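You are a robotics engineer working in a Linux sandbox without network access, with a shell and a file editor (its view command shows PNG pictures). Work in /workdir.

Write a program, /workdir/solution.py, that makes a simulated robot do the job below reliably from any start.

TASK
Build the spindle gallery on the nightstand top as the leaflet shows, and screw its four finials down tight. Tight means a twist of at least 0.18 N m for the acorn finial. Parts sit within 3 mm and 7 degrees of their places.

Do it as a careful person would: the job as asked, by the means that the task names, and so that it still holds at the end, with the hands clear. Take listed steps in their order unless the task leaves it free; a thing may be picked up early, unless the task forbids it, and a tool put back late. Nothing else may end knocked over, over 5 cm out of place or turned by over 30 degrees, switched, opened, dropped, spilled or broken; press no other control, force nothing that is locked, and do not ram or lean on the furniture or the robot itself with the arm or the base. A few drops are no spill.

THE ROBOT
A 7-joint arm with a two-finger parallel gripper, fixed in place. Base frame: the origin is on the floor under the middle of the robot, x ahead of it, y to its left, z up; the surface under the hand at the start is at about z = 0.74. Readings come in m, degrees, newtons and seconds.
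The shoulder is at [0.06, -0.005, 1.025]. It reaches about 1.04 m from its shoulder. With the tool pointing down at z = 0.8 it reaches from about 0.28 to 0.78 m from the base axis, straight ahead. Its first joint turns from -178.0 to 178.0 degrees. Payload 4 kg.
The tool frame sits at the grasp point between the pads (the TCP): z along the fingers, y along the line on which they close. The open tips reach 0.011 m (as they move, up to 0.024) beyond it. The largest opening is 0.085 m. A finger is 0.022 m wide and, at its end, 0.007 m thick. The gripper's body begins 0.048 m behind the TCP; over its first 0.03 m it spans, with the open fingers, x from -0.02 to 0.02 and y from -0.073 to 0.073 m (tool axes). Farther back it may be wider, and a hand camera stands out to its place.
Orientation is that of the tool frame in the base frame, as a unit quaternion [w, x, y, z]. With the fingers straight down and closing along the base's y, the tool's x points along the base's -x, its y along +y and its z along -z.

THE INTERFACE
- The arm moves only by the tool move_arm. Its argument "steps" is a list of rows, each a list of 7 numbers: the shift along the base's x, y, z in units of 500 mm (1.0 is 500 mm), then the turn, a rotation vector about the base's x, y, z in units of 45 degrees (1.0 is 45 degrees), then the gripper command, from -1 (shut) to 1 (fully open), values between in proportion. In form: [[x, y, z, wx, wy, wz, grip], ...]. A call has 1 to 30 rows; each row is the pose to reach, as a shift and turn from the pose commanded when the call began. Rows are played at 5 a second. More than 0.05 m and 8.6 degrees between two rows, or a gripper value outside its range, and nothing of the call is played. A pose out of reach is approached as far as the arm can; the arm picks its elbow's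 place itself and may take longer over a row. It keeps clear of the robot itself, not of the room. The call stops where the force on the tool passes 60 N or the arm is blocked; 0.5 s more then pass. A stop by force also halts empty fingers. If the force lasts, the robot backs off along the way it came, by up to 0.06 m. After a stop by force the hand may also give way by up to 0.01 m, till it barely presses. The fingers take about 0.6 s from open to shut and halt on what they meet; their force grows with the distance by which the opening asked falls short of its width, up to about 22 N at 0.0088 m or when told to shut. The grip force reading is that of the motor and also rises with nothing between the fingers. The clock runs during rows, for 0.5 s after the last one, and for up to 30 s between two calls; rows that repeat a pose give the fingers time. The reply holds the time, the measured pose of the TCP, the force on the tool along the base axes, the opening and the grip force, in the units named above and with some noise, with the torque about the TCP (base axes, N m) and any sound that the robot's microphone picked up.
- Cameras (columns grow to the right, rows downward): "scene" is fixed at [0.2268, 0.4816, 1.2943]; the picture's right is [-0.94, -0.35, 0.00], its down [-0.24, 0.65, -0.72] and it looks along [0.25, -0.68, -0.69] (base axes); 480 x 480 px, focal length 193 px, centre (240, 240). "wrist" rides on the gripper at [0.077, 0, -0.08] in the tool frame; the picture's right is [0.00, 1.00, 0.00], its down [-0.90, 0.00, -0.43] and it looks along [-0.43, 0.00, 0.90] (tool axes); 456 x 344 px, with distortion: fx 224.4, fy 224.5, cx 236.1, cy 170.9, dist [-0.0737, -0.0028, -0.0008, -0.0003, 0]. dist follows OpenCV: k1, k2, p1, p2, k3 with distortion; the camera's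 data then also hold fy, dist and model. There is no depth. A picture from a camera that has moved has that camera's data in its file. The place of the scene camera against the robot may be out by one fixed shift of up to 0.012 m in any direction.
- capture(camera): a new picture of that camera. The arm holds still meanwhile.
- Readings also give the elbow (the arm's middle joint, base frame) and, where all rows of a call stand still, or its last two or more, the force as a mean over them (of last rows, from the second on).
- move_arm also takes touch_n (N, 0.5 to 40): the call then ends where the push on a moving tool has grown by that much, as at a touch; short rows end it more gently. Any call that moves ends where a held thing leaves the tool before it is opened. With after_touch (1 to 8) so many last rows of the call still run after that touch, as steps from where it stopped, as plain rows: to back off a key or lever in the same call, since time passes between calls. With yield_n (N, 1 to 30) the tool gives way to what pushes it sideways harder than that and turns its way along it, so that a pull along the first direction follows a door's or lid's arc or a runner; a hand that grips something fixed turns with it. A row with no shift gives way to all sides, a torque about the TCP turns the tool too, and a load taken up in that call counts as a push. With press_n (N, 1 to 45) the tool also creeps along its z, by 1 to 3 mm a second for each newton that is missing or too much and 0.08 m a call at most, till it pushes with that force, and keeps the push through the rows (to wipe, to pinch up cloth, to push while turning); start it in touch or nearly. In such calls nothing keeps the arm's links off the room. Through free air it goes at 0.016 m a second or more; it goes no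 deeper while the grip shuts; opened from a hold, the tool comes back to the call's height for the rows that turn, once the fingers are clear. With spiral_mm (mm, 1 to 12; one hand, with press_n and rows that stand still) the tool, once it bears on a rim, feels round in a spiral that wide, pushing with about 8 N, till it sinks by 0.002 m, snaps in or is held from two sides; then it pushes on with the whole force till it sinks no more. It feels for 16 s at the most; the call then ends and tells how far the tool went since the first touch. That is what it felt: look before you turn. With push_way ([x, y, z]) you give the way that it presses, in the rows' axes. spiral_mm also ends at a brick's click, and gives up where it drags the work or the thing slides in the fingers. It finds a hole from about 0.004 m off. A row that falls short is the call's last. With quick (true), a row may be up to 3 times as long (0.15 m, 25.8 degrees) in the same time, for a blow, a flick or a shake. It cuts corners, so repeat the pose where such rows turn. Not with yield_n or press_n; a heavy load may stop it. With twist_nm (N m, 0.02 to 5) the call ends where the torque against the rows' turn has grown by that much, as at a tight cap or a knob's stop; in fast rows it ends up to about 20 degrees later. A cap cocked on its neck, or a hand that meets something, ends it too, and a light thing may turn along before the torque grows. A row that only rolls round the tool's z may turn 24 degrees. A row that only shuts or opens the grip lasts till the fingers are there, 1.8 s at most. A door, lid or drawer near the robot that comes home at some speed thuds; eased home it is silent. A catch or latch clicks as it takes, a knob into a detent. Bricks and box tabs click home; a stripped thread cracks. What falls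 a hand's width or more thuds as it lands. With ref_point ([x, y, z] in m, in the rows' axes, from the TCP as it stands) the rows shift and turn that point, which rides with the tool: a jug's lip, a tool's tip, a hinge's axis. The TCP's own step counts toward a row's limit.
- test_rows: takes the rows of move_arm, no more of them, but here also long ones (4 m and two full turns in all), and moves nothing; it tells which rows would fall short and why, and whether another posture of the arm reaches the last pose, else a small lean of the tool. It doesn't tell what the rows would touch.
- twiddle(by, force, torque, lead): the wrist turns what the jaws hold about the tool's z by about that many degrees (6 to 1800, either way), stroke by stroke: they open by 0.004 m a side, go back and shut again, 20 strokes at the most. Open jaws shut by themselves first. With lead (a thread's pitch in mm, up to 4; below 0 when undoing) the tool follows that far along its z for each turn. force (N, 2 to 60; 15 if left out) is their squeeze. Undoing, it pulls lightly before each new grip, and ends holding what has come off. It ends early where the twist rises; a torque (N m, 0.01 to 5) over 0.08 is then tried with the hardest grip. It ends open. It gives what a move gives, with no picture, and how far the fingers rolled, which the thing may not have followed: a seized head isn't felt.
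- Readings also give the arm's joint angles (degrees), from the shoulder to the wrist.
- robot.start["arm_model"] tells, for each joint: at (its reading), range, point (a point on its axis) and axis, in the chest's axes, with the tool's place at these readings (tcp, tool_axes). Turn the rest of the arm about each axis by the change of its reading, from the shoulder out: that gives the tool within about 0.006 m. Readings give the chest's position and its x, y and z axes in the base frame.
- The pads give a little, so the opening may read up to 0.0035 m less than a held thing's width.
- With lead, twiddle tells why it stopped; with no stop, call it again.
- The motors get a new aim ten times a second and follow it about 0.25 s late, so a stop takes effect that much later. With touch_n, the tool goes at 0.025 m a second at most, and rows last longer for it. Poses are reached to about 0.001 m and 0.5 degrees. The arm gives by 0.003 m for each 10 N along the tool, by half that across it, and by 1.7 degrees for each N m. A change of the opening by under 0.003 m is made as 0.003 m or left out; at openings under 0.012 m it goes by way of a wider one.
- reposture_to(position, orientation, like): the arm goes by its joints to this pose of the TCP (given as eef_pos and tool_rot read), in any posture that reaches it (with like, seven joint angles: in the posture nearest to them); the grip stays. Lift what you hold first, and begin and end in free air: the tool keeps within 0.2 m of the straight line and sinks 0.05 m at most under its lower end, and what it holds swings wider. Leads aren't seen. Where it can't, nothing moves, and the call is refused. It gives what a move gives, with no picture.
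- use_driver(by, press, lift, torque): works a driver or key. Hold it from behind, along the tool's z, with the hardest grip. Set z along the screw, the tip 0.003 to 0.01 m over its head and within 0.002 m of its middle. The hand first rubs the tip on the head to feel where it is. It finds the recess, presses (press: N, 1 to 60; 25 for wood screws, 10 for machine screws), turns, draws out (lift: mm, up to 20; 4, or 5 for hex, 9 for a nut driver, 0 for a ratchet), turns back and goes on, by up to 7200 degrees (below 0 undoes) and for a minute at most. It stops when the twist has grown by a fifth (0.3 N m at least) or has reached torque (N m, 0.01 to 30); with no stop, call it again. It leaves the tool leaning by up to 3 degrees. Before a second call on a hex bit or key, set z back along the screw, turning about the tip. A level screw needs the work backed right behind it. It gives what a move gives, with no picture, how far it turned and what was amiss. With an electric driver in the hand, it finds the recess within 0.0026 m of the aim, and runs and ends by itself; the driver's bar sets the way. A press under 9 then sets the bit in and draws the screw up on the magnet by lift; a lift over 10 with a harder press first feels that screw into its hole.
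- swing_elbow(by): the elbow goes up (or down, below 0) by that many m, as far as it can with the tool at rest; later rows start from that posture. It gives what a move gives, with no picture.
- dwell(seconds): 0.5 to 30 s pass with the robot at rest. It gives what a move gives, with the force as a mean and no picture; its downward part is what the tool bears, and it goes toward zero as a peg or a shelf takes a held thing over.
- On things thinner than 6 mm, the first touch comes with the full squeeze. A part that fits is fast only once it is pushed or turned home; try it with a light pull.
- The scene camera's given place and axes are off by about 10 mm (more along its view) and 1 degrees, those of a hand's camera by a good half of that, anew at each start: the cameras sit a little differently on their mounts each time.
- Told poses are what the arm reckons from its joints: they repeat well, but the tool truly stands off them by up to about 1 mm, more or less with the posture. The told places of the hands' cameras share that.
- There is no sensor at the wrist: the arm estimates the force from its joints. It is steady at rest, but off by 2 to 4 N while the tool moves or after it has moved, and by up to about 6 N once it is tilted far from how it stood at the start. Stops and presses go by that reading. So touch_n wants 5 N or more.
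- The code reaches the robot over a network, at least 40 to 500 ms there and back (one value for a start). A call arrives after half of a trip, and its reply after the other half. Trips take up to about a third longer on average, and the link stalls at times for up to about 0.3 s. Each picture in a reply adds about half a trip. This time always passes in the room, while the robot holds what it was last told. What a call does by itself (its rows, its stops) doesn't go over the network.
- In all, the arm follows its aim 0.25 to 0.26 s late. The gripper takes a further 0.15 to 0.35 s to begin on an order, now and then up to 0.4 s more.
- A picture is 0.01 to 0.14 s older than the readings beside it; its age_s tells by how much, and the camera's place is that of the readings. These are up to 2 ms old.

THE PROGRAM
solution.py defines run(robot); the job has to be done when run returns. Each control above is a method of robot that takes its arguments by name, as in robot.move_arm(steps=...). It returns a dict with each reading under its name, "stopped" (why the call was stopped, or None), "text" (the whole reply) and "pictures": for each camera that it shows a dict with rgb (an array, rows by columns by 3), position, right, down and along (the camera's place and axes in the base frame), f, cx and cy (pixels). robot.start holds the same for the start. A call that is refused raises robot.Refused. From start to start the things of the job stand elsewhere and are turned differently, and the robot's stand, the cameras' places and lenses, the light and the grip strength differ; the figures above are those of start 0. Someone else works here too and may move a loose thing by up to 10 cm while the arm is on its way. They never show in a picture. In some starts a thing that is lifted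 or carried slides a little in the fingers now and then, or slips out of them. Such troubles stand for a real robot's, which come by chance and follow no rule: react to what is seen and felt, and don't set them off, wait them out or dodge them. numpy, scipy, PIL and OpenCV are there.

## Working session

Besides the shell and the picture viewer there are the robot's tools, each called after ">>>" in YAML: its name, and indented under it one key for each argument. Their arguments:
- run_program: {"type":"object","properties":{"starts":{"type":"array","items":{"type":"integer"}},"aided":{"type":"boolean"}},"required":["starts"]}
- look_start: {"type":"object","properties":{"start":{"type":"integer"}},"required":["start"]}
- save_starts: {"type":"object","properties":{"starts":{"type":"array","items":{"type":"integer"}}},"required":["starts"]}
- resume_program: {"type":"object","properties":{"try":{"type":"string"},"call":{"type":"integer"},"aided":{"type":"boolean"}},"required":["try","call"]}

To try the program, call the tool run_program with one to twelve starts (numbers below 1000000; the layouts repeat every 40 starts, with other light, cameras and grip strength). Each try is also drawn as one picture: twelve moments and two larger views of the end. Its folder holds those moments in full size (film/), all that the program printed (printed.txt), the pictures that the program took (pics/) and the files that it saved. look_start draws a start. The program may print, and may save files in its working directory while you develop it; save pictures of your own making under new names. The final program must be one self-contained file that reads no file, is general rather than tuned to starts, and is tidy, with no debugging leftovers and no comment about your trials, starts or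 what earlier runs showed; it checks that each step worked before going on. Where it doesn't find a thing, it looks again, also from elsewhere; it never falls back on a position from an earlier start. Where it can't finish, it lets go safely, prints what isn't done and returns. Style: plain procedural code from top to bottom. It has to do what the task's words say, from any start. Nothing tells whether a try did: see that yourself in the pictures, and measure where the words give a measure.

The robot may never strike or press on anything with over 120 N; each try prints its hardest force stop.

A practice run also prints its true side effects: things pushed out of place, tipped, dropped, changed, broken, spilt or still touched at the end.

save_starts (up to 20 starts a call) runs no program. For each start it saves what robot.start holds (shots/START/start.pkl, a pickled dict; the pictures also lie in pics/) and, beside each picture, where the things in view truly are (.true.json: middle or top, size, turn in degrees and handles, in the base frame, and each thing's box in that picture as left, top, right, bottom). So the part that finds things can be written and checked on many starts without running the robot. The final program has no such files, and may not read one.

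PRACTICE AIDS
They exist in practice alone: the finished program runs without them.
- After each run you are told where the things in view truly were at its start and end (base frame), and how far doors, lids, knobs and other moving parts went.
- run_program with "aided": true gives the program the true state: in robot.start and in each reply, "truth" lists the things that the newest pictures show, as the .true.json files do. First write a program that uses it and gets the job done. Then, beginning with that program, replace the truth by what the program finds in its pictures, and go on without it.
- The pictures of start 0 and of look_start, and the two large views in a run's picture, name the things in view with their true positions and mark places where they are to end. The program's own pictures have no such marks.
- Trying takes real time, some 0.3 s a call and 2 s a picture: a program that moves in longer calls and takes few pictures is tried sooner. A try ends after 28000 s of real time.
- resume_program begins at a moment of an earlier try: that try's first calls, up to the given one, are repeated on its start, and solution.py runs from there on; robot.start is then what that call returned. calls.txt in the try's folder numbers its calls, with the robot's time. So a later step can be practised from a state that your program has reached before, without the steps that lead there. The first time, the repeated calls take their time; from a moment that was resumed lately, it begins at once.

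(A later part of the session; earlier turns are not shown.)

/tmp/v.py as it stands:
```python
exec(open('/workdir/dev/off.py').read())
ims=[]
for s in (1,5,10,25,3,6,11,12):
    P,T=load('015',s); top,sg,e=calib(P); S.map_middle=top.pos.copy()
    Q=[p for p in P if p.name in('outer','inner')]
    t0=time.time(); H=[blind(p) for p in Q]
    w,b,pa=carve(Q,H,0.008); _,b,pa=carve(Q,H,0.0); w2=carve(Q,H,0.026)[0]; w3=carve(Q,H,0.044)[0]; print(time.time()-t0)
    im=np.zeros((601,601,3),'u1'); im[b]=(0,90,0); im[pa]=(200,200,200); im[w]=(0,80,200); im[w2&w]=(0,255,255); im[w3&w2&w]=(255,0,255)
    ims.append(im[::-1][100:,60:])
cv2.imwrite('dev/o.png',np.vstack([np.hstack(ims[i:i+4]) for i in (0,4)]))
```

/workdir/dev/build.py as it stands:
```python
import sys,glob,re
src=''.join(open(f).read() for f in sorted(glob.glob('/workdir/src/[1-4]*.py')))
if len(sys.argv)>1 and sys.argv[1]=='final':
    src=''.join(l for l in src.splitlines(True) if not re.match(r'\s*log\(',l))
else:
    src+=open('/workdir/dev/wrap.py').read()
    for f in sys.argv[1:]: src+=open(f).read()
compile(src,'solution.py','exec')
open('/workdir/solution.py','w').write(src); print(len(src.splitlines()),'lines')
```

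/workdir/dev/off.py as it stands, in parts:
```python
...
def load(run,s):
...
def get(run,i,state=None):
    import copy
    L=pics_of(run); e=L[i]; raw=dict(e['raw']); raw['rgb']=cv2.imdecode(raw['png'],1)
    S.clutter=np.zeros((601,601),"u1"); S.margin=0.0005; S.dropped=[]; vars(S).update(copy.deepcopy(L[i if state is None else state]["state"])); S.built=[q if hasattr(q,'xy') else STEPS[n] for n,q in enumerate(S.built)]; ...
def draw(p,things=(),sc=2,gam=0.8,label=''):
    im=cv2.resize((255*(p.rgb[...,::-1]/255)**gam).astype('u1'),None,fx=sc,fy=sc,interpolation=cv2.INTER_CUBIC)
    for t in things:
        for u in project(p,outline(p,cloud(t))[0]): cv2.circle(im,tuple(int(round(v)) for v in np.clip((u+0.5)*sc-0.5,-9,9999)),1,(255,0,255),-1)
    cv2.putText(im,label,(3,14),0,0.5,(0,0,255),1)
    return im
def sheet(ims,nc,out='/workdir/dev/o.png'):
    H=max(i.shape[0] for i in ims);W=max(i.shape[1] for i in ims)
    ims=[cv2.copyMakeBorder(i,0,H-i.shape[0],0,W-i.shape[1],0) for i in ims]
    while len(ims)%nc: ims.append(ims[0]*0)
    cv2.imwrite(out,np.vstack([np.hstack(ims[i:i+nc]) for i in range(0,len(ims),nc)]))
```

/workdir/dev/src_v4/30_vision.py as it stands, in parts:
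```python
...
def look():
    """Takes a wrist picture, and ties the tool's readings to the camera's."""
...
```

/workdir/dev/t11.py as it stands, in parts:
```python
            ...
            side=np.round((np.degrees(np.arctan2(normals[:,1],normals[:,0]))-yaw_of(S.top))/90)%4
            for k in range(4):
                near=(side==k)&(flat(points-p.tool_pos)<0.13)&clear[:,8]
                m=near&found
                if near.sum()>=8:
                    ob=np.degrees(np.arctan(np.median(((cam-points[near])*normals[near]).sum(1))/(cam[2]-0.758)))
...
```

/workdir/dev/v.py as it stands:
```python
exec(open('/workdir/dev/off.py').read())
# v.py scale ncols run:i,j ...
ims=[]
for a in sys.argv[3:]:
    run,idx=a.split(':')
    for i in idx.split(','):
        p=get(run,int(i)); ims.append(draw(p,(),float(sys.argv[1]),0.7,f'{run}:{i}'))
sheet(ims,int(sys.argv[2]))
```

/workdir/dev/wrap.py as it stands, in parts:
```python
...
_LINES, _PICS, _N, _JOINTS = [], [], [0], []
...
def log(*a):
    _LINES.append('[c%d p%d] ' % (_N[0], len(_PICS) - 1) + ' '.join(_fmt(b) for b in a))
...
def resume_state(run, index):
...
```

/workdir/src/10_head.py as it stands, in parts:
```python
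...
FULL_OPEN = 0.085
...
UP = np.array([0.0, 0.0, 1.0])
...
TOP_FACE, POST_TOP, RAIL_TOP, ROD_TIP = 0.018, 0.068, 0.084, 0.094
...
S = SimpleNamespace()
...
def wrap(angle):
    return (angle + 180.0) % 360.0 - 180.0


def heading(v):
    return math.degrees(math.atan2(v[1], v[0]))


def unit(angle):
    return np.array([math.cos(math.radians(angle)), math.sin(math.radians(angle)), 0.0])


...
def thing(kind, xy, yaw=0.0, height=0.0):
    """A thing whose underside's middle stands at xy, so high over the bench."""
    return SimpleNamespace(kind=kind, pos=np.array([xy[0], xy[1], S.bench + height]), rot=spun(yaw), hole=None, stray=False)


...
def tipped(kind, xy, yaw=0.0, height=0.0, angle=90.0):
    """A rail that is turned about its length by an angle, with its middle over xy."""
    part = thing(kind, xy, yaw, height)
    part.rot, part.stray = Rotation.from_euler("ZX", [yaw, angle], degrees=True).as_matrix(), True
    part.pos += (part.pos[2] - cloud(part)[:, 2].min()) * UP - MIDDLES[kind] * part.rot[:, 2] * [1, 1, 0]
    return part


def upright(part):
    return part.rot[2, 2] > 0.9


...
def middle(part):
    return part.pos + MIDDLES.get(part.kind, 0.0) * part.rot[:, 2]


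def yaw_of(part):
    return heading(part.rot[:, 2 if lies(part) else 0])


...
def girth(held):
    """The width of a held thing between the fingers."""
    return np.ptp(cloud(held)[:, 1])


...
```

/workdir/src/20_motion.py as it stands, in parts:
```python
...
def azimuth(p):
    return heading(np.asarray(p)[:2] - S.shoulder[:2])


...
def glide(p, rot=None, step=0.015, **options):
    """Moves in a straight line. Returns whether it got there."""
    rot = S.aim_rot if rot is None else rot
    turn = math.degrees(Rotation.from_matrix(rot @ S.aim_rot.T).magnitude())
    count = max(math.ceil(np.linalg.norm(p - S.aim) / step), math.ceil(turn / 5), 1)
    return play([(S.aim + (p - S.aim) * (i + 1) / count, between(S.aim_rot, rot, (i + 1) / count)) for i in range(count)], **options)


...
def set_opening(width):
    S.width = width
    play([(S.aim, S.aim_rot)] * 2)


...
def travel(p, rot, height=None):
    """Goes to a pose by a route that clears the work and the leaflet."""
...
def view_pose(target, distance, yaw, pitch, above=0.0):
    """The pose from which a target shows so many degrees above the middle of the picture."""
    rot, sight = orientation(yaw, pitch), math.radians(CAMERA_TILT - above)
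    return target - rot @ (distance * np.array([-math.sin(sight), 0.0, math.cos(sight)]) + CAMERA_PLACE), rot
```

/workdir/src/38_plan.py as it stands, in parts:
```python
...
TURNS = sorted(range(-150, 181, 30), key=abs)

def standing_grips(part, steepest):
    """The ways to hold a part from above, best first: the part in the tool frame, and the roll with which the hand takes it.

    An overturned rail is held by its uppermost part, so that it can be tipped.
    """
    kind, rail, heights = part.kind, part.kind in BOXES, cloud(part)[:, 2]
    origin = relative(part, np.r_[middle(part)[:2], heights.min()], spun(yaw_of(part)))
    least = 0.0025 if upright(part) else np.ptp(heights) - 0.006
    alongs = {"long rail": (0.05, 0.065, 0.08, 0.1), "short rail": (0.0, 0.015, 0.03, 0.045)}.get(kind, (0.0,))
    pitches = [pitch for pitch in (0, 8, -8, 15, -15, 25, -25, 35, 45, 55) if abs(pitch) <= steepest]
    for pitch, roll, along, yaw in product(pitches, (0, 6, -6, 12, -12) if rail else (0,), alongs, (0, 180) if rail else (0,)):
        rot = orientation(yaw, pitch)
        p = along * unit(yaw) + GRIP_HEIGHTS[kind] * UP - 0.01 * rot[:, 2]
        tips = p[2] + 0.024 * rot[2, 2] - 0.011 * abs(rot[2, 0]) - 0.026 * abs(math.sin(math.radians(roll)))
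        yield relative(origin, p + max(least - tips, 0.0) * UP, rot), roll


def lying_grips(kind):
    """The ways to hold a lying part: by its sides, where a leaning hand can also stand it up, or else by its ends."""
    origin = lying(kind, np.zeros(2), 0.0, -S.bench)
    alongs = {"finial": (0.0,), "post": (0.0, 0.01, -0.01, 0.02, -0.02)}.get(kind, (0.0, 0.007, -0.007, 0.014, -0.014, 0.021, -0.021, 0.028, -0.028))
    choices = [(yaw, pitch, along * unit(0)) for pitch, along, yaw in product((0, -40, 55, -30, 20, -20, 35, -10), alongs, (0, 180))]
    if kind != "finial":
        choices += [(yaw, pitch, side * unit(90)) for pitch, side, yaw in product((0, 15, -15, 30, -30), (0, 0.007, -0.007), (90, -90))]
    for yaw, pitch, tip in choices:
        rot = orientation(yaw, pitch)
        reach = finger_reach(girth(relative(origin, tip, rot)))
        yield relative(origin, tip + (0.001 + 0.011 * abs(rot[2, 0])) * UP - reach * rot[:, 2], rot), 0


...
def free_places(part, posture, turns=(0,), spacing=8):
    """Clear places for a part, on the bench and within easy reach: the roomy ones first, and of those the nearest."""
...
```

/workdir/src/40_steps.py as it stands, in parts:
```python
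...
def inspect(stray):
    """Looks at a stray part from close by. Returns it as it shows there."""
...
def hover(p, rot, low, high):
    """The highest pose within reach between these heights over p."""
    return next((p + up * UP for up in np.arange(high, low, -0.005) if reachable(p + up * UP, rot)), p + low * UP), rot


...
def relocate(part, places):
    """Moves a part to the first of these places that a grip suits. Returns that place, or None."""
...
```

>>> resume_program:
  try: "033_start18"
  call: 661
  aided: true

```text
start 18: the program ran to its end; ended at 2818 s after 638 calls; force stops 0; side effects: none; picture: runs/036_start18/film.png
truly, at the start (base frame, m): nightstand top middle [0.405, 0.475, 0.787], turned -58.0 degrees; corner post middle [0.6, 0.122, 0.765], turned 85.0 degrees; corner post middle [0.638, 0.066, 0.765], turned 48.0 degrees; corner post middle [0.566, 0.172, 0.765], turned 151.0 degrees; corner post middle [0.674, 0.348, 0.765], turned -80.0 degrees; turned spindle middle [0.088, 0.612, 0.783], turned -45.0 degrees; turned spindle middle [0.12, 0.58, 0.783], turned -45.0 degrees; turned spindle middle [0.152, 0.548, 0.783], turned -45.0 degrees; turned spindle middle [0.12, 0.644, 0.783], turned -45.0 degrees; turned spindle middle [0.152, 0.612, 0.783], turned -45.0 degrees; turned spindle middle [0.184, 0.58, 0.783], turned -45.0 degrees; turned spindle middle [0.152, 0.675, 0.783], turned -45.0 degrees; turned spindle middle [0.184, 0.644, 0.783], turned -45.0 degrees; turned spindle middle [0.215, 0.612, 0.783], turned -45.0 degrees; long rail middle [0.267, 0.397, 0.748], turned -45.0 degrees; short rail middle [0.518, 0.261, 0.748], turned 65.0 degrees
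truly, at the end (base frame, m): nightstand top middle [0.405, 0.475, 0.787], turned -58.0 degrees; corner post middle [0.538, 0.4, 0.783], turned 81.0 degrees; corner post middle [0.271, 0.551, 0.783], turned 175.0 degrees; corner post middle [0.393, 0.628, 0.783], turned -148.0 degrees; corner post middle [0.416, 0.323, 0.783], turned 145.0 degrees; turned spindle middle [0.49, 0.476, 0.783], turned -63.0 degrees; turned spindle middle [0.441, 0.552, 0.783], turned -63.0 degrees; turned spindle middle [0.312, 0.577, 0.783], turned 133.0 degrees; turned spindle middle [0.514, 0.438, 0.783], turned -52.0 degrees; turned spindle middle [0.466, 0.514, 0.783], turned -63.0 degrees; turned spindle middle [0.497, 0.375, 0.783], turned -83.0 degrees; turned spindle middle [0.353, 0.602, 0.783], turned 177.0 degrees; turned spindle middle [0.457, 0.349, 0.783], turned 176.0 degrees; long rail middle [0.466, 0.514, 0.816], turned -58.0 degrees; short rail middle [0.518, 0.261, 0.748], turned 65.0 degrees; short rail middle [0.633, 0.319, 0.748], turned 132.0 degrees
[('short rail', False), ('short rail', False), ('finial', False), ('finial', False), ('finial', False), ('finial', False), ('long rail', True)] 13
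Trouble: a spindle no longer stands in its hole.
14 built; 1 troubles; [c638 p73] END 2818.0 cpu 33.7
```

```bash
cd /workdir; grep -vE "leaflet|survey|sight|probe" runs/036_start18/log.txt | cut -c1-150 | head -90
```

```text
[c1 p0] STEP long rail (0 0.072) 0 1310.6
[c8 p3] inspect long rail [360.2  487.8  766.07] 121.5 0.596  3
[c8 p3] truth long rail [361. 486. 766.] -59 180
[c15 p3] gripped long rail 0.0199 0 0 0.036 0.022 [-0.03  0.13  0.  ] [ 0.6  62.67  0.78 58.83 -0.    0.  ] 1341.3
[c16 p4] in hand [ 0.11  0.28 -0.  ] [-50.12  -0.    26.5 ]
[c22 p4] put down long rail None [-0.29  0.12 -0.  ] [  0.66   7.05   0.77 -35.55  -0.     0.  ] 0.0384 stopped in row 12: TOUCH
[c26 p5] underside 180 True
[c37 p5] gripped long rail 0.0475 180 0 0.036 0.022 [0.06 0.84 0.4 ] [  0.69   5.61   0.77 -33.9   -0.     0.  ] 1383.2
[c42 p5] put down long rail None [-0.19 -0.68  0.26] [  0.68   4.22   0.77 -32.51  -0.    50.  ] 0.0101 stopped in row 11: TOUCH
[c53 p8] inspect long rail [676.41 110.51 748.07] 152.0 0.836  3
[c53 p8] truth long rail [677. 110. 748.] 152.0 180
[c61 p8] gripped long rail 0.0437 180 0 0.036 0.022 [ 0.48 -0.04 -0.4 ] [  0.67   7.51   0.77 -35.54  -0.     0.  ] 1433.1
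[c62 p9] in hand [ 0.02  0.45 -0.  ] [-50.44  -0.    26.1 ]
[c67 p9] put down long rail None [ 0.09 -0.51 -0.08] [  0.66   7.06   0.77 -35.09  -0.     0.  ] 0.0385 stopped in row 11: TOUCH
[c71 p10] underside 180 True
[c77 p10] gripped long rail 0.0476 180 0 0.036 0.022 [-0.1  -0.48 -0.27] [  0.69   5.58   0.77 -33.95  -0.     0.  ] 1465.8
[c82 p10] put down long rail None [0.64 0.21 0.52] [  0.68   4.22   0.77 -32.59  -0.    50.  ] 0.0104 stopped in row 13: TOUCH
[c93 p13] inspect long rail [677.61 112.11 748.07] 151.3 0.831  3
[c93 p13] truth long rail [678. 112. 748.] 151.0 180
[c98 p13] gripped long rail 0.044 180 0 0.036 0.022 [ 0.08 -0.36  0.03] [  0.67   7.6    0.77 -36.22  -0.     0.  ] 1513.7
[c99 p14] in hand [0.57 0.38 0.  ] [-50.24  -0.    26.52]
[c104 p14] put down long rail None [0.51 0.03 0.21] [  0.66   7.06   0.77 -35.68  -0.     0.  ] 0.0384 stopped in row 12: TOUCH
[c108 p15] underside 180 True
[c113 p15] gripped long rail 0.0477 180 0 0.036 0.022 [-0.16  0.5   0.7 ] [  0.69   5.55   0.77 -34.27  -0.     0.  ] 1545.6
[c118 p15] put down long rail None [-0.16 -0.13  0.47] [  0.68   4.17   0.77 -32.89  -0.    50.  ] 0.0093 stopped in row 12: TOUCH
[c129 p18] inspect long rail [668.81  96.11 751.07] 152.0 0.707  3
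[c129 p18] truth long rail [669.  96. 751.] 152.0 90
[c134 p18] gripped long rail 0.0404 180 0 0.03 0.0158 [-0.21 -0.08  0.3 ] [  0.66   6.35   0.78 -34.31  -0.     0.  ] 1593.4
[c139 p18] put down long rail None [ 0.82  0.35 -0.1 ] [  0.66   5.37   0.78 -33.34  -0.     0.  ] 0.0366 stopped in row 13: TOUCH
[c143 p19] underside 90 False
[c151 p19] gripped long rail 0.0417 0 0 0.03 0.0158 [ 0.33  0.21 -0.21] [  0.67   4.67   0.78 -32.26  -0.     0.  ] 1627.0
[c156 p19] put down long rail None [0.48 0.03 0.29] [  0.66   3.08   0.77 -30.67  -0.    50.  ] 0.00442 stopped in row 11: TOUCH
[c167 p22] inspect long rail [664.01  82.51 748.07] 152.7 0.68  3
[c167 p22] truth long rail [671.  78. 748.] 153.0 0
[c173 p22] gripped long rail 0.0196 180 0 0.036 0.022 [-0.1  -0.29  0.39] [  0.65   5.27   0.77 -32.45  -0.     0.  ] 1675.9
[c174 p23] in hand None [-50.05  -0.    26.89]
[c179 p23] put down long rail None [ 0.69 -0.54  0.08] [  0.64   5.58   0.77 -32.76  -0.     0.  ] 0.0188 stopped in row 12: TOUCH
[c183 p24] underside 180 False
[c193 p27] straighten 0.064 0.03 [  0.69  58.81   0.8  -71.4   -0.     0.  ] [-0.11  0.29  0.17] 0.0169
[c197 p27] straighten 0.064 0.03 [ 0.69 58.81  0.8  18.6  -0.    0.  ] [ 0.19  0.39 -0.23] 0.0166
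[c201 p27] height 1.09 stopped in row 11: TOUCH (1.1 0.3 3.6)
[c205 p27] straighten 0.064 0.03 [  0.67  55.37   0.8  -67.96  -0.     0.  ] [-0.43  0.29 -0.43] 0.0169
[c209 p27] straighten 0.064 0.03 [ 0.67 55.37  0.8  22.04 -0.    0.  ] [ 0.17 -0.41  0.17] 0.0169
[c213 p27] height 0.79 stopped in row 11: TOUCH (-0.1 1.3 3.7)
[c217 p27] straighten 0.064 0.03 [  0.66  51.74   0.8  -64.33  -0.     0.  ] [ 0.16 -0.02 -0.33] 0.0166
[c221 p27] straighten 0.064 0.03 [ 0.66 51.74  0.8  25.67 -0.    0.  ] [-0.04 -0.22  0.27] 0.0169
[c225 p27] height 0.99 stopped in row 13: TOUCH (0.6 -2.4 2.4)
[c229 p27] straighten 0.064 0.03 [  0.64  47.95   0.8  -60.54  -0.     0.  ] [-0.26  0.07 -0.03] 0.0176
[c233 p27] straighten 0.064 0.03 [ 0.64 47.95  0.8  29.46 -0.    0.  ] [ 0.04 -0.53 -0.23] 0.0173
[c237 p27] height 0.99 stopped in row 13: TOUCH (0 0 3.8)
[c241 p27] straighten 0.064 0.03 [  0.63  44.01   0.8  -56.6   -0.     0.  ] [-0.18  0.16 -0.23] 0.0169
[c245 p27] straighten 0.064 0.03 [ 0.63 44.01  0.8  33.4  -0.    0.  ] [ 0.12 -0.14 -0.23] 0.0176
[c249 p27] height 0.99 stopped in row 14: TOUCH (0.9 -0.6 4.3)
[c253 p27] straighten 0.064 0.03 [  0.67  64.09   0.8  -76.68  -0.     0.  ] [ 0.03 -0.17 -0.23] 0.0169
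[c257 p27] straighten 0.064 0.03 [ 0.67 64.09  0.8  13.32 -0.    0.  ] [-0.07  0.13  0.07] 0.0173
[c261 p27] height -7.41 None (1.8 0.6 3.5)
[c265 p27] straighten 0.064 0.03 [  0.63  66.39   0.8  -78.98  -0.     0.  ] [-0.44  0.16  0.37] 0.0176
[c269 p27] straighten 0.064 0.03 [ 0.63 66.39  0.8  11.02 -0.    0.  ] [ 0.26 -0.44 -0.23] 0.0173
[c273 p27] height -8.11 None (1 -0.2 4.2)
[c277 p27] straighten 0.064 0.03 [  0.58  40.58   0.8  -53.17  -0.     0.  ] [0.52 0.07 0.07] 0.0166
[c281 p27] straighten 0.064 0.03 [ 0.58 40.58  0.8  36.83 -0.    0.  ] [-0.18  0.17 -0.13] 0.0169
[c285 p27] height 0.79 stopped in row 12: TOUCH (1.3 0.6 3.9)
[c289 p27] straighten 0.064 0.03 [  0.53  41.32   0.8  -53.91  -0.     0.  ] [-0.65  0.    0.07] 0.0176
[c293 p27] straighten 0.064 0.03 [ 0.53 41.32  0.8  36.09 -0.    0.  ] [ 0.25  0.   -0.13] 0.0173
[c297 p27] height 1.09 stopped in row 12: TOUCH (1.2 0.4 2.3)
[c298 p27] TROUBLE a spindle no longer stands in its hole
[c298 p27] STEP spindle (-0.135 0.024) 0 2021.4
[c318 p37] found spindle [292.71 688.61 746.57] 0.479 lying stray
[c352 p53] found spindle [292.71 687.81 746.57] 0.608 lying stray
[c352 p53] found spindle [323.11 674.51 746.57] 0.549 lying stray
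[c358 p56] inspect spindle [292.71 687.81 746.57] 24.2 0.756 lying 3
[c358 p56] truth spindle [324. 674. 747.] 95 90
[c358 p56] truth spindle [293. 687. 747.] 114.0 90
[c365 p56] ground [ 0.14 -0.14  0.08] stopped in row 9: TOUCH (-0.1 -0.7 4.4)
[c367 p56] gripped spindle 0.00498 180 0 0.027 0.0133 [ 0.24  0.26 -0.51] [  0.7   73.32   0.77 130.88 -30.     0.  ] 2167.7
[c389 p57] put down spindle (-0.045 -0.045) [-0.71  1.02  0.87] [  0.55  82.56   0.82 -67.49  60.     0.  ] 0.0364 stopped in row 17: TOUCH
[c394 p57] straighten 0.064 0.03 [ 0.56 80.48  0.8   9.72 -0.    0.  ] [0.47 0.01 0.  ] 0.0176
[c398 p57] straighten 0.064 0.03 [  0.56  80.48   0.8  -80.28  -0.     0.  ] [-0.53 -0.29 -0.2 ] 0.0169
[c405 p58] gripped spindle 0.0222 40 0 0.027 0.0133 [0.32 0.16 0.5 ] [ 0.56 80.51  0.81  4.69 -0.    0.  ] 2252.3
[c421 p60] height 0.931 stopped in row 12: TOUCH (0.7 -1.9 1.8)
[c422 p60] STEP spindle (-0.135 -0.024) 0 2284.6
[c428 p63] inspect spindle [323.91 674.51 746.57] 5 0.752 lying 3
[c428 p63] truth spindle [324. 674. 747.] 95 90
[c435 p63] ground [ 0.17 -0.19  0.29] stopped in row 8: TOUCH (-1.3 0.5 4.3)
[c437 p63] gripped spindle 0.00456 180 0 0.027 0.013 [-0.03  0.01 -0.37] [  0.72  69.11   0.76 -64.11  55.     0.  ] 2314.6
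[c445 p64] put down spindle (-0.045 -0.045) [0.54 0.09 0.18] [  0.57  81.96   0.79  53.12 -35.     0.  ] 0.0053 stopped in row 9: TOUCH
[c450 p64] straighten 0.064 0.03 [ 0.56 80.41  0.8   9.53 -0.    0.  ] [-0.04 -0.74 -0.26] 0.0176
[c454 p64] straighten 0.064 0.03 [  0.56  80.41   0.8  -80.47  -0.     0.  ] [-0.14  0.26  0.14] 0.0173
[c461 p65] gripped spindle 0.0222 40 0 0.027 0.013 [ 0.06  0.22 -0.11] [ 0.56 80.53  0.81  4.4  -0.    0.  ] 2375.7
[c489 p67] height 0.858 stopped in row 13: TOUCH (-0.4 0.1 3.4)
```

```bash
cd /workdir && cat > dev/r3.py <<'EOF'

resume_state('033_start18', 112)
def after_resume():
    S.dropped = ['long rail']
    S.loose = [q for q in S.loose if q.kind != 'long rail']
X = dict(extra=0.003, dz=0.0)
def let_go(width):
    if abs(S.aim_rot[2, 1]) > 0.5:
        width, S.held = girth(S.held) + X['extra'], None
        set_opening(width)
        log('opened', S.reply['opening'], S.reply['wrist_force'], (S.pos - S.aim) * 1000)
        glide(S.aim - 0.03 * unit(heading(S.aim_rot[:, 2])) + X['dz'] * UP, step=0.002)
    S.held = None
    set_opening(width)
    glide(*hover(S.aim, S.aim_rot, 0.02, 0.05), step=0.008)
def true_rail():
    pic = close_views(np.array([0.66, 0.09, 0.75]))
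    t = next(t for e in _PICS[::-1] for t in e['truth'] if t['name'] == 'long rail')
    return t
def close_views(target):
    S.width = FULL_OPEN
    travel(*view_pose(target, 0.25, azimuth(target), 30, 8)); look()
def build():
    rail = thing('long rail', (0.361, 0.486), -238.5, TOP_FACE); rail.stray = True
    rail = relocate(rail, islice(free_places(rail, thing, TURNS), 60))
    side = None
    for roll, extra, dz in [(55, 0.003, 0), (60, 0.003, 0), (55, 0.002, 0), (55, 0.003, -0.004), (50, 0.002, -0.004), (65, 0.003, 0)] * 3:
        t = true_rail(); S.loose = [q for q in S.loose if q.kind != 'long rail']
        if t['tilt'] == 90:
            X.update(extra=0.003, dz=0)
            yaw = min((t['yaw'], t['yaw'] + 180), key=lambda a: abs(wrap(a - side)))
            rail = tipped('long rail', np.array(t['centre']), yaw, 0, 90)
            relocate(rail, islice(free_places(rail, partial(tipped, angle=140), TURNS), 120))
            t = true_rail(); S.loose = [q for q in S.loose if q.kind != 'long rail']
        if t['tilt'] != 180:
            log('RESULT odd', t['tilt']); return
        X.update(extra=extra, dz=dz)
        rail = tipped('long rail', np.array(t['centre']), t['yaw'], 0, 180)
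        place = relocate(rail, islice(free_places(rail, partial(tipped, angle=180 - roll), TURNS), 120))
        side = yaw_of(place)
        log('RESULT', roll, extra, dz, true_rail()['tilt'])
STEPS = []
EOF
python3 dev/build.py dev/r3.py
```

```text
1748 lines
```

>>> resume_program:
  try: "033_start18"
  call: 661
  aided: true

```text
start 18: the program ran to its end; ended at 1349 s after 20 calls; force stops 0; side effects: none; picture: runs/037_start18/film.png
truly, at the start (base frame, m): nightstand top middle [0.405, 0.475, 0.787], turned -58.0 degrees; corner post middle [0.6, 0.122, 0.765], turned 85.0 degrees; corner post middle [0.638, 0.066, 0.765], turned 48.0 degrees; corner post middle [0.566, 0.172, 0.765], turned 151.0 degrees; corner post middle [0.674, 0.348, 0.765], turned -80.0 degrees; turned spindle middle [0.088, 0.612, 0.783], turned -45.0 degrees; turned spindle middle [0.12, 0.58, 0.783], turned -45.0 degrees; turned spindle middle [0.152, 0.548, 0.783], turned -45.0 degrees; turned spindle middle [0.12, 0.644, 0.783], turned -45.0 degrees; turned spindle middle [0.152, 0.612, 0.783], turned -45.0 degrees; turned spindle middle [0.184, 0.58, 0.783], turned -45.0 degrees; turned spindle middle [0.152, 0.675, 0.783], turned -45.0 degrees; turned spindle middle [0.184, 0.644, 0.783], turned -45.0 degrees; turned spindle middle [0.215, 0.612, 0.783], turned -45.0 degrees; long rail middle [0.267, 0.397, 0.748], turned -45.0 degrees; short rail middle [0.518, 0.261, 0.748], turned 65.0 degrees
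truly, at the end (base frame, m): 
Traceback (most recent call last):
  File "solution.py", line 1699, in run
    _run(_Robot(robot))
    ~~~~^^^^^^^^^^^^^^^
  File "solution.py", line 1646, in run
    build()
    ~~~~~^^
  File "solution.py", line 1746, in build
    side = yaw_of(place)
  File "solution.py", line 119, in yaw_of
    return heading(part.rot[:, 2 if lies(part) else 0])
                   ^^^^^^^^
AttributeError: 'NoneType' object has no attribute 'rot'

13 built; 0 troubles; [c20 p2] END 1348.4 cpu 917.6
```

```bash
cd /workdir; grep -E "RESULT|opened|put down|Error|TROUBLE" runs/037_start18/log.txt | cut -c1-130 | grep -B2 RESULT | grep -v "^--" | sed -E 's/long rail None//; s/stopped in row//' | head -60
```

```text
(no output)
```

```bash
cd /workdir && python3 - <<'EOF'
s=open('dev/r3.py').read()
s=s.replace('''    pic = close_views(np.array([0.66, 0.09, 0.75]))
    t = next(t for e in _PICS[::-1] for t in e['truth'] if t['name'] == 'long rail')
''','''    pics = close_views(np.r_[S.pos[:2], 0.75])
    t = next(t for e in _PICS[::-1][:len(pics)] for t in e['truth'] if t['name'] == 'long rail')
''').replace('''def close_views(target):
    S.width = FULL_OPEN
    travel(*view_pose(target, 0.25, azimuth(target), 30, 8)); look()
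''','').replace('''    for roll, extra, dz in [(55, 0.003, 0), (60, 0.003, 0), (55, 0.002, 0), (55, 0.003, -0.004), (50, 0.002, -0.004), (65, 0.003, 0)] * 3:
        t = true_rail(); S''','''    t = true_rail()
    for roll, extra, dz in [(55, 0.003, 0), (60, 0.003, 0), (55, 0.002, 0), (55, 0.003, -0.004), (50, 0.002, -0.004), (65, 0.003, 0)] * 2:
        S''').replace("log('RESULT', roll, extra, dz, true_rail()['tilt'])","t = true_rail(); log('RESULT', roll, extra, dz, t['tilt'])").replace('120))','12))')
open('dev/r3.py','w').write(s)
EOF
python3 dev/build.py dev/r3.py; cat runs/037_start18/log.txt | cut -c1-150 | head
```

```text
1746 lines
[c9 p0] gripped long rail 0.0219 0 0 0.036 0.022 [-0.33 -0.72  0.23] [ 0.6  62.53  0.78 58.97 -0.    0.  ] 1324.4
[c10 p1] in hand [ 2.23  0.18 -0.  ] [-49.56  -0.    26.73]
[c16 p1] put down long rail None [-0.04  0.05 -0.1 ] [  0.66   7.19   0.77 -35.69  -0.     0.  ] 0.0385 stopped in row 13: TOUCH
[c20 p2] Traceback (most recent call last):
  File "solution.py", line 1699, in run
    _run(_Robot(robot))
    ~~~~^^^^^^^^^^^^^^^
  File "solution.py", line 1646, in run
    build()
    ~~~~~^^
```

>>> resume_program:
  try: "033_start18"
  call: 661
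  aided: true

```text
start 18: the program ran to its end; ended at 1957 s after 291 calls; force stops 0; side effects: none; picture: runs/038_start18/film.png
truly, at the start (base frame, m): nightstand top middle [0.405, 0.475, 0.787], turned -58.0 degrees; corner post middle [0.6, 0.122, 0.765], turned 85.0 degrees; corner post middle [0.638, 0.066, 0.765], turned 48.0 degrees; corner post middle [0.566, 0.172, 0.765], turned 151.0 degrees; corner post middle [0.674, 0.348, 0.765], turned -80.0 degrees; turned spindle middle [0.088, 0.612, 0.783], turned -45.0 degrees; turned spindle middle [0.12, 0.58, 0.783], turned -45.0 degrees; turned spindle middle [0.152, 0.548, 0.783], turned -45.0 degrees; turned spindle middle [0.12, 0.644, 0.783], turned -45.0 degrees; turned spindle middle [0.152, 0.612, 0.783], turned -45.0 degrees; turned spindle middle [0.184, 0.58, 0.783], turned -45.0 degrees; turned spindle middle [0.152, 0.675, 0.783], turned -45.0 degrees; turned spindle middle [0.184, 0.644, 0.783], turned -45.0 degrees; turned spindle middle [0.215, 0.612, 0.783], turned -45.0 degrees; long rail middle [0.267, 0.397, 0.748], turned -45.0 degrees; short rail middle [0.518, 0.261, 0.748], turned 65.0 degrees
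truly, at the end (base frame, m): nightstand top middle [0.405, 0.475, 0.787], turned -58.0 degrees; corner post middle [0.538, 0.4, 0.783], turned 81.0 degrees; corner post middle [0.271, 0.551, 0.783], turned 175.0 degrees; corner post middle [0.393, 0.628, 0.783], turned -148.0 degrees; corner post middle [0.416, 0.323, 0.783], turned 145.0 degrees; turned spindle middle [0.49, 0.476, 0.783], turned -63.0 degrees; turned spindle middle [0.441, 0.552, 0.783], turned -63.0 degrees; turned spindle middle [0.417, 0.59, 0.783], turned -53.0 degrees; turned spindle middle [0.344, 0.597, 0.784], turned -72.0 degrees; turned spindle middle [0.514, 0.438, 0.783], turned -52.0 degrees; turned spindle middle [0.465, 0.514, 0.783], turned -63.0 degrees; turned spindle middle [0.497, 0.374, 0.783], turned -83.0 degrees; turned spindle middle [0.3, 0.671, 0.747], turned -65.0 degrees; turned spindle middle [0.457, 0.349, 0.783], turned 176.0 degrees; long rail middle [0.671, 0.078, 0.748], turned -29.0 degrees; short rail middle [0.518, 0.261, 0.748], turned 65.0 degrees
13 built; 0 troubles; [c291 p40] END 1957.3 cpu 4.23
```

```bash
cd /workdir; grep -E "RESULT|opened|put down|Error|TROUBLE" runs/038_start18/log.txt | cut -c1-130 | grep -B2 RESULT | grep -v "^--" | sed -E 's/long rail None//; s/stopped in row//' | head -60
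```

```text
[c32 p4] put down  [0.66 0.05 0.91] [  0.68   4.13   0.77 -32.13  -0.    55.  ] 0.00936  11: TOUCH
[c33 p4] opened 0.0252 (0.9 0.5 4.8) [-0.07  0.07  0.49]
[c43 p7] RESULT 55 0.003 0 180
[c53 p7] put down  [-0.01  0.22  2.55] [  0.69   3.06   0.77 -32.06  -0.    60.  ] 0.0134  10: TOUCH
[c54 p7] opened 0.0252 (0.6 -1.7 2.2) [ 0.14 -0.07  0.35]
[c64 p10] RESULT 60 0.003 0 180
[c74 p10] put down  [0.05 0.12 0.69] [  0.68   4.04   0.77 -33.04  -0.    55.  ] 0.00771  11: TOUCH
[c75 p10] opened 0.0241 (1.1 -0.5 2.1) [ 0.   -0.07  0.56]
[c85 p13] RESULT 55 0.002 0 180
[c95 p13] put down  [-0.12 -0.28  0.82] [  0.68   4.03   0.77 -33.03  -0.    55.  ] 0.0076  12: TOUCH
[c96 p13] opened 0.0252 (1.9 -0.4 1.7) [0.14 0.   0.35]
[c106 p16] RESULT 55 0.003 -0.004 180
[c119 p16] put down  [ 0.32 -0.27 -0.  ] [  0.68   4.13   0.77 -33.13  -0.    50.  ] 0.00937  15: TOUC
[c120 p16] opened 0.0245 (-0.7 -0.3 2) [-0.56  0.42  0.  ]
[c130 p19] RESULT 50 0.002 -0.004 180
[c147 p19] put down  [1.15 0.5  6.97] [  0.67   3.77   0.77 -25.51  -3.37  65.21] 0.0103  6: TOUCH
[c148 p19] opened 0.0252 (0.2 -1.5 2.3) [-0.21 -0.14 -0.14]
[c158 p22] RESULT 65 0.003 0 180
[c171 p22] put down  [-0.18  0.22  0.81] [  0.68   3.96   0.77 -33.96  -0.    55.  ] 0.00636  10: TOUC
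[c172 p22] opened 0.0252 (1.1 0.6 5.5) [ 0.28 -0.07  0.56]
[c182 p25] RESULT 55 0.003 0 180
[c192 p25] put down  [-0.04 -0.01  2.9 ] [  0.69   2.96   0.77 -32.96  -0.    60.  ] 0.0131  12: TOUCH
[c193 p25] opened 0.0252 (0.3 -0.5 3.6) [0.07 0.14 0.21]
[c203 p28] RESULT 60 0.003 0 180
[c213 p28] put down  [0.15 0.4  0.69] [  0.67   3.87   0.77 -34.87  -0.    55.  ] 0.00477  13: TOUCH
[c214 p28] opened 0.0241 (0 -0.4 2.9) [0.28 0.07 0.56]
[c224 p31] RESULT 55 0.002 0 180
[c235 p31] put down  [0.36 0.32 1.04] [  0.67   3.91   0.77 -34.91  -0.    55.  ] 0.00446  12: TOUCH
[c236 p31] opened 0.0252 (-0.1 1 4.5) [ 0.21 -0.14  0.42]
[c246 p34] RESULT 55 0.003 -0.004 180
[c258 p34] put down  [ 0.64 -0.11  0.34] [  0.67   4.03   0.77 -35.03  -0.    50.  ] 0.00566  12: TOUC
[c259 p34] opened 0.0245 (-0.3 -0.5 2.3) [-0.07 -0.21  0.07]
[c269 p37] RESULT 50 0.002 -0.004 90
[c279 p37] put down  [ 0.38 -0.09 -0.  ] [  0.67   2.22   0.77 -32.22  -0.    50.  ] 0.0155  14: TOUCH
[c280 p37] opened 0.0191 (-0.7 -0.2 3) [0.   0.07 0.07]
[c290 p40] RESULT odd 0
```

```bash
cd /workdir && python3 - <<'EOF'
s=open('dev/r3.py').read()
p=open('src/38_plan.py').read()
f=p[p.index('def standing_grips'):p.index('def lying_grips')].replace('np.ptp(heights) - 0.006',"np.ptp(heights) - X['over']")
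s=s.replace("X = dict(extra=0.003, dz=0.0)","X = dict(extra=0.003, dz=0.0, over=0.0085)\n"+f)
s=s.replace("for roll, extra, dz in [(55, 0.003, 0), (60, 0.003, 0), (55, 0.002, 0), (55, 0.003, -0.004), (50, 0.002, -0.004), (65, 0.003, 0)] * 2:","for roll, extra, over in [(40, 0.003, 0.0085), (45, 0.003, 0.0075), (36, 0.003, 0.0095), (42, 0.002, 0.0085), (45, 0.002, 0.009)] * 2:")
s=s.replace("X.update(extra=extra, dz=dz)","X.update(extra=extra, over=over)").replace("roll, extra, dz, t['tilt']","roll, extra, over, t['tilt']")
s=s.replace("key=lambda a: abs(wrap(a - side)))","key=lambda a: abs(wrap(a - side)))").replace("side = yaw_of(place)","side = yaw_of(place) + flip")
s=s.replace("rail = tipped('long rail', np.array(t['centre']), t['yaw'], 0, 180)","rail = tipped('long rail', np.array(t['centre']), t['yaw'], 0, 180); flip = 0")
s=s.replace("partial(tipped, angle=140)","partial(tipped, angle=132)")
s=s.replace("""        if t['tilt'] != 180:
            log('RESULT odd', t['tilt']); return
""","""        if t['tilt'] not in (0, 180):
            log('RESULT odd', t['tilt']); return
""").replace("if t['tilt'] == 90:","if 80 < t['tilt'] < 100:")
open('dev/r3.py','w').write(s)
EOF
python3 dev/build.py dev/r3.py
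```

```text
1764 lines
```

>>> resume_program:
  try: "033_start18"
  call: 661
  aided: true

```text
start 18: the program ran to its end; ended at 1360 s after 25 calls; force stops 0; side effects: none; picture: runs/039_start18/film.png
truly, at the start (base frame, m): nightstand top middle [0.405, 0.475, 0.787], turned -58.0 degrees; corner post middle [0.6, 0.122, 0.765], turned 85.0 degrees; corner post middle [0.638, 0.066, 0.765], turned 48.0 degrees; corner post middle [0.566, 0.172, 0.765], turned 151.0 degrees; corner post middle [0.674, 0.348, 0.765], turned -80.0 degrees; turned spindle middle [0.088, 0.612, 0.783], turned -45.0 degrees; turned spindle middle [0.12, 0.58, 0.783], turned -45.0 degrees; turned spindle middle [0.152, 0.548, 0.783], turned -45.0 degrees; turned spindle middle [0.12, 0.644, 0.783], turned -45.0 degrees; turned spindle middle [0.152, 0.612, 0.783], turned -45.0 degrees; turned spindle middle [0.184, 0.58, 0.783], turned -45.0 degrees; turned spindle middle [0.152, 0.675, 0.783], turned -45.0 degrees; turned spindle middle [0.184, 0.644, 0.783], turned -45.0 degrees; turned spindle middle [0.215, 0.612, 0.783], turned -45.0 degrees; long rail middle [0.267, 0.397, 0.748], turned -45.0 degrees; short rail middle [0.518, 0.261, 0.748], turned 65.0 degrees
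truly, at the end (base frame, m): 
Traceback (most recent call last):
  File "solution.py", line 1699, in run
    _run(_Robot(robot))
    ~~~~^^^^^^^^^^^^^^^
  File "solution.py", line 1646, in run
    build()
    ~~~~~^^
  File "solution.py", line 1748, in build
    t = true_rail()
  File "solution.py", line 1742, in true_rail
    t = next(t for e in _PICS[::-1][:len(pics)] for t in e['truth'] if t['name'] == 'long rail')
StopIteration

13 built; 0 troubles; [c25 p4] END 1359.7 cpu 0.655
```

```bash
cd /workdir; grep -E "RESULT|put down|Error|TROUBLE" runs/039_start18/log.txt | cut -c1-100 | grep -B1 RESULT | grep -v "^--" | sed -E 's/long rail None//; s/stopped in row//' | head -60
```

```text
(no output)
```

```bash
cd /workdir && head -4 runs/039_start18/log.txt | cut -c1-150; python3 - <<'EOF'
import pickle
L=pickle.load(open('/workdir/runs/039_start18/pics.pkl','rb'))
for e in L: print(e['call'],[(t['name'],t['centre'],t['tilt']) for t in e['truth'] if 'rail' in t['name']], len(e['truth']))
EOF
python3 dev/v.py 1 3 039_start18:2,3,4
```

```text
[c9 p0] gripped long rail 0.0219 0 0 0.036 0.022 [-0.13  0.58  0.23] [ 0.6  62.53  0.78 58.97 -0.    0.  ] 1324.2
[c10 p1] in hand [1.95 0.34 0.  ] [-50.56  -0.    26.73]
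[c16 p1] put down long rail None [ 0.33 -0.08  0.  ] [  0.66   7.12   0.77 -35.62  -0.     0.  ] 0.0385 stopped in row 12: TOUCH
[c25 p4] Traceback (most recent call last):
1 [('long rail', [0.361, 0.486, 0.766], 180), ('short rail', [0.518, 0.261, 0.748], 0)] 16
10 [('long rail', [0.361, 0.486, 0.766], 180), ('short rail', [0.518, 0.261, 0.748], 0)] 16
20 [] 0
23 [] 0
25 [] 0
```

View /workdir/dev/o.png

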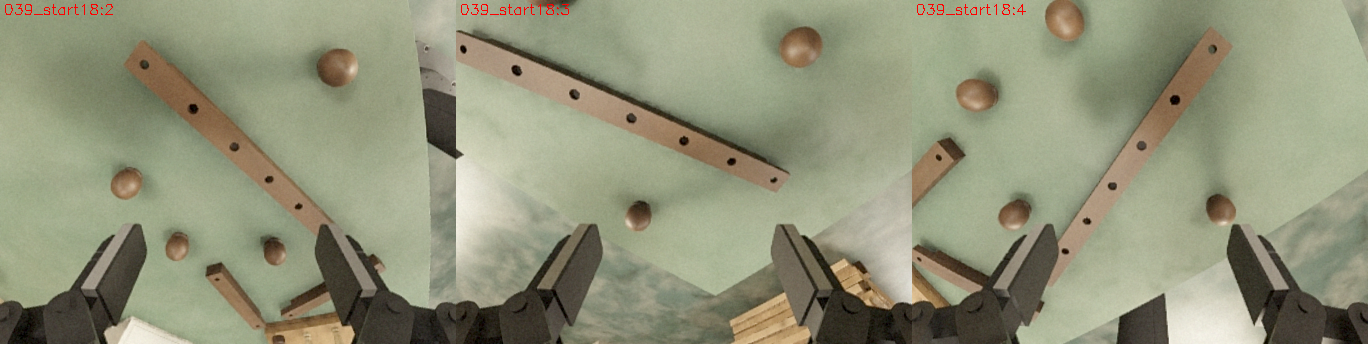

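```bash
cd /workdir && python3 - <<'EOF'
s=open('dev/r3.py').read()
a=s.index('def true_rail'); b=s.index('def build')
s=s[:a]+'''def true_rail():
    part = inspect([q for q in S.loose if q.kind == 'long rail'][-1])
    return dict(centre=middle(part), yaw=yaw_of(part), tilt=180 if upright(part) else 90)
'''+s[b:]
open('dev/r3.py','w').write(s)
EOF
python3 dev/build.py dev/r3.py
```

```text
1763 lines
```

>>> resume_program:
  try: "033_start18"
  call: 661
  aided: false

```text
start 18: the program ran to its end; ended at 1917 s after 278 calls; force stops 0; side effects: none; picture: runs/040_start18/film.png
truly, at the start (base frame, m): nightstand top middle [0.405, 0.475, 0.787], turned -58.0 degrees; corner post middle [0.6, 0.122, 0.765], turned 85.0 degrees; corner post middle [0.638, 0.066, 0.765], turned 48.0 degrees; corner post middle [0.566, 0.172, 0.765], turned 151.0 degrees; corner post middle [0.674, 0.348, 0.765], turned -80.0 degrees; turned spindle middle [0.088, 0.612, 0.783], turned -45.0 degrees; turned spindle middle [0.12, 0.58, 0.783], turned -45.0 degrees; turned spindle middle [0.152, 0.548, 0.783], turned -45.0 degrees; turned spindle middle [0.12, 0.644, 0.783], turned -45.0 degrees; turned spindle middle [0.152, 0.612, 0.783], turned -45.0 degrees; turned spindle middle [0.184, 0.58, 0.783], turned -45.0 degrees; turned spindle middle [0.152, 0.675, 0.783], turned -45.0 degrees; turned spindle middle [0.184, 0.644, 0.783], turned -45.0 degrees; turned spindle middle [0.215, 0.612, 0.783], turned -45.0 degrees; long rail middle [0.267, 0.397, 0.748], turned -45.0 degrees; short rail middle [0.518, 0.261, 0.748], turned 65.0 degrees
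truly, at the end (base frame, m): nightstand top middle [0.405, 0.475, 0.787], turned -58.0 degrees; corner post middle [0.538, 0.4, 0.783], turned 81.0 degrees; corner post middle [0.271, 0.551, 0.783], turned 175.0 degrees; corner post middle [0.393, 0.628, 0.783], turned -148.0 degrees; corner post middle [0.416, 0.323, 0.783], turned 145.0 degrees; turned spindle middle [0.49, 0.476, 0.783], turned -63.0 degrees; turned spindle middle [0.441, 0.552, 0.783], turned -63.0 degrees; turned spindle middle [0.417, 0.59, 0.783], turned -53.0 degrees; turned spindle middle [0.344, 0.597, 0.784], turned -72.0 degrees; turned spindle middle [0.514, 0.438, 0.783], turned -52.0 degrees; turned spindle middle [0.465, 0.514, 0.783], turned -63.0 degrees; turned spindle middle [0.497, 0.374, 0.783], turned -83.0 degrees; turned spindle middle [0.3, 0.671, 0.747], turned -65.0 degrees; turned spindle middle [0.457, 0.349, 0.783], turned 176.0 degrees; long rail middle [0.684, 0.085, 0.748], turned 153.0 degrees; short rail middle [0.518, 0.261, 0.748], turned 65.0 degrees
13 built; 0 troubles; [c278 p37] END 1917.2 cpu 5.59
```

```bash
cd /workdir; grep -E "RESULT|put down|Error|TROUBLE" runs/040_start18/log.txt | cut -c1-100 | sed -E 's/long rail None//; s/stopped in row//' | head -60
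```

```text
[c16 p1] put down  [0.23 0.12 0.  ] [  0.66   7.12   0.77 -35.62  -0.     0.  ] 0.0385
[c39 p4] put down  [0.2  0.37 0.23] [  0.65   5.99   0.77 -34.13  -0.    40.  ] 0.0068
[c50 p7] RESULT 40 0.003 0.0085 180
[c60 p7] put down  [0.39 0.24 0.47] [  0.67   5.11   0.77 -33.51  -0.    45.  ] 0.0039
[c71 p10] RESULT 45 0.003 0.0075 180
[c82 p10] put down  [-0.18 -0.06 -0.09] [  0.58  11.75   0.77 139.92  -0.   -36.  ] 0.
[c94 p13] RESULT 36 0.003 0.0095 180
[c104 p13] put down  [ 0.65  0.02 -0.08] [  0.65   5.94   0.77 -34.24  -0.    42.  ] 0
[c115 p16] RESULT 42 0.002 0.0085 180
[c125 p16] put down  [0.27 0.33 0.5 ] [  0.68   4.36   0.77 -34.09  -0.    45.  ] 0.01
[c136 p19] RESULT 45 0.002 0.009 180
[c149 p19] put down  [0.36 0.09 0.1 ] [  0.65   5.92   0.77 -35.75  -0.    40.  ] 0.00
[c160 p22] RESULT 40 0.003 0.0085 90
[c170 p22] put down  [ 0.47 -0.3   0.36] [  0.66   3.28   0.77 -32.8   -0.    42.  ] 0
[c195 p25] put down  [ 0.55 -0.27  0.4 ] [  0.66   3.34   0.77 -32.4   -0.    45.  ] 0
[c206 p28] RESULT 45 0.003 0.0075 180
[c219 p28] put down  [0.66 0.46 0.42] [  0.57   9.88   0.77 141.02  -0.   -36.  ] 0.04
[c231 p31] RESULT 36 0.003 0.0095 180
[c244 p31] put down  [ 0.53 -0.15  0.58] [  0.67   3.48   0.77 -30.93  -0.    42.  ] 0
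[c255 p34] RESULT 42 0.002 0.0085 180
[c266 p34] put down  [ 0.13 -0.22  0.47] [  0.67   3.49   0.77 -30.88  -0.    45.  ] 0
[c277 p37] RESULT 45 0.002 0.009 180
```

```bash
cd /workdir && python3 - <<'EOF'
s=open('dev/r3.py').read()
s=s.replace("""        set_opening(width)
        log('opened'""","""        look()
        set_opening(width)
        look()
        log('opened'""").replace("""        glide(S.aim - 0.03 * unit(heading(S.aim_rot[:, 2])) + X['dz'] * UP, step=0.002)
""","""        for k in range(4):
            glide(S.aim - 0.004 * unit(heading(S.aim_rot[:, 2])), step=0.002); look()
        glide(S.aim - 0.014 * unit(heading(S.aim_rot[:, 2])), step=0.002)
""").replace("[(40, 0.003, 0.0085), (45, 0.003, 0.0075), (36, 0.003, 0.0095), (42, 0.002, 0.0085), (45, 0.002, 0.009)] * 2","[(42, 0.003, 0.0085)]")
open('dev/r4.py','w').write(s)
EOF
python3 dev/build.py dev/r4.py
```

```text
1767 lines
```

>>> resume_program:
  try: "033_start18"
  call: 661
  aided: false

```text
start 18: the program ran to its end; ended at 1421 s after 63 calls; force stops 0; side effects: none; picture: runs/041_start18/film.png
truly, at the start (base frame, m): nightstand top middle [0.405, 0.475, 0.787], turned -58.0 degrees; corner post middle [0.6, 0.122, 0.765], turned 85.0 degrees; corner post middle [0.638, 0.066, 0.765], turned 48.0 degrees; corner post middle [0.566, 0.172, 0.765], turned 151.0 degrees; corner post middle [0.674, 0.348, 0.765], turned -80.0 degrees; turned spindle middle [0.088, 0.612, 0.783], turned -45.0 degrees; turned spindle middle [0.12, 0.58, 0.783], turned -45.0 degrees; turned spindle middle [0.152, 0.548, 0.783], turned -45.0 degrees; turned spindle middle [0.12, 0.644, 0.783], turned -45.0 degrees; turned spindle middle [0.152, 0.612, 0.783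], turned -45.0 degrees; turned spindle middle [0.184, 0.58, 0.783], turned -45.0 degrees; turned spindle middle [0.152, 0.675, 0.783], turned -45.0 degrees; turned spindle middle [0.184, 0.644, 0.783], turned -45.0 degrees; turned spindle middle [0.215, 0.612, 0.783], turned -45.0 degrees; long rail middle [0.267, 0.397, 0.748], turned -45.0 degrees; short rail middle [0.518, 0.261, 0.748], turned 65.0 degrees
truly, at the end (base frame, m): nightstand top middle [0.405, 0.475, 0.787], turned -58.0 degrees; corner post middle [0.538, 0.4, 0.783], turned 81.0 degrees; corner post middle [0.271, 0.551, 0.783], turned 175.0 degrees; corner post middle [0.393, 0.628, 0.783], turned -148.0 degrees; corner post middle [0.416, 0.323, 0.783], turned 145.0 degrees; turned spindle middle [0.49, 0.476, 0.783], turned -63.0 degrees; turned spindle middle [0.441, 0.552, 0.783], turned -63.0 degrees; turned spindle middle [0.417, 0.59, 0.783], turned -53.0 degrees; turned spindle middle [0.344, 0.597, 0.784], turned -72.0 degrees; turned spindle middle [0.514, 0.438, 0.783], turned -52.0 degrees; turned spindle middle [0.465, 0.514, 0.783], turned -63.0 degrees; turned spindle middle [0.497, 0.374, 0.783], turned -83.0 degrees; turned spindle middle [0.3, 0.671, 0.747], turned -65.0 degrees; turned spindle middle [0.457, 0.349, 0.783], turned 176.0 degrees; long rail middle [0.669, 0.095, 0.751], turned 152.0 degrees; short rail middle [0.518, 0.261, 0.748], turned 65.0 degrees
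13 built; 0 troubles; [c63 p13] END 1421.3 cpu 1.34
```

```bash
cd /workdir && grep -E "RESULT|put down|Error|TROUBLE|opened" runs/041_start18/log.txt | cut -c1-100; python3 - <<'EOF'
exec(open('/workdir/dev/off.py').read())
ims=[]
for i in range(5,11):
    p=get('041_start18',i); ims.append(draw(p,(),2,0.6,str(i))[150:600,200:750])
sheet(ims,3)
EOF
```

```text
[c19 p1] put down long rail None [0.03 0.26 0.  ] [  0.66   7.19   0.77 -35.69  -0.     0.  ] 0.0385
[c41 p4] put down long rail None [ 0.7  -0.69  0.09] [  0.65   5.94   0.77 -34.25  -0.    42.  ] 0.0
[c44 p6] opened 0.0245 (2.2 -0.8 2.1) [-0.81  0.56 -0.11]
[c62 p13] RESULT 42 0.003 0.0085 90
```

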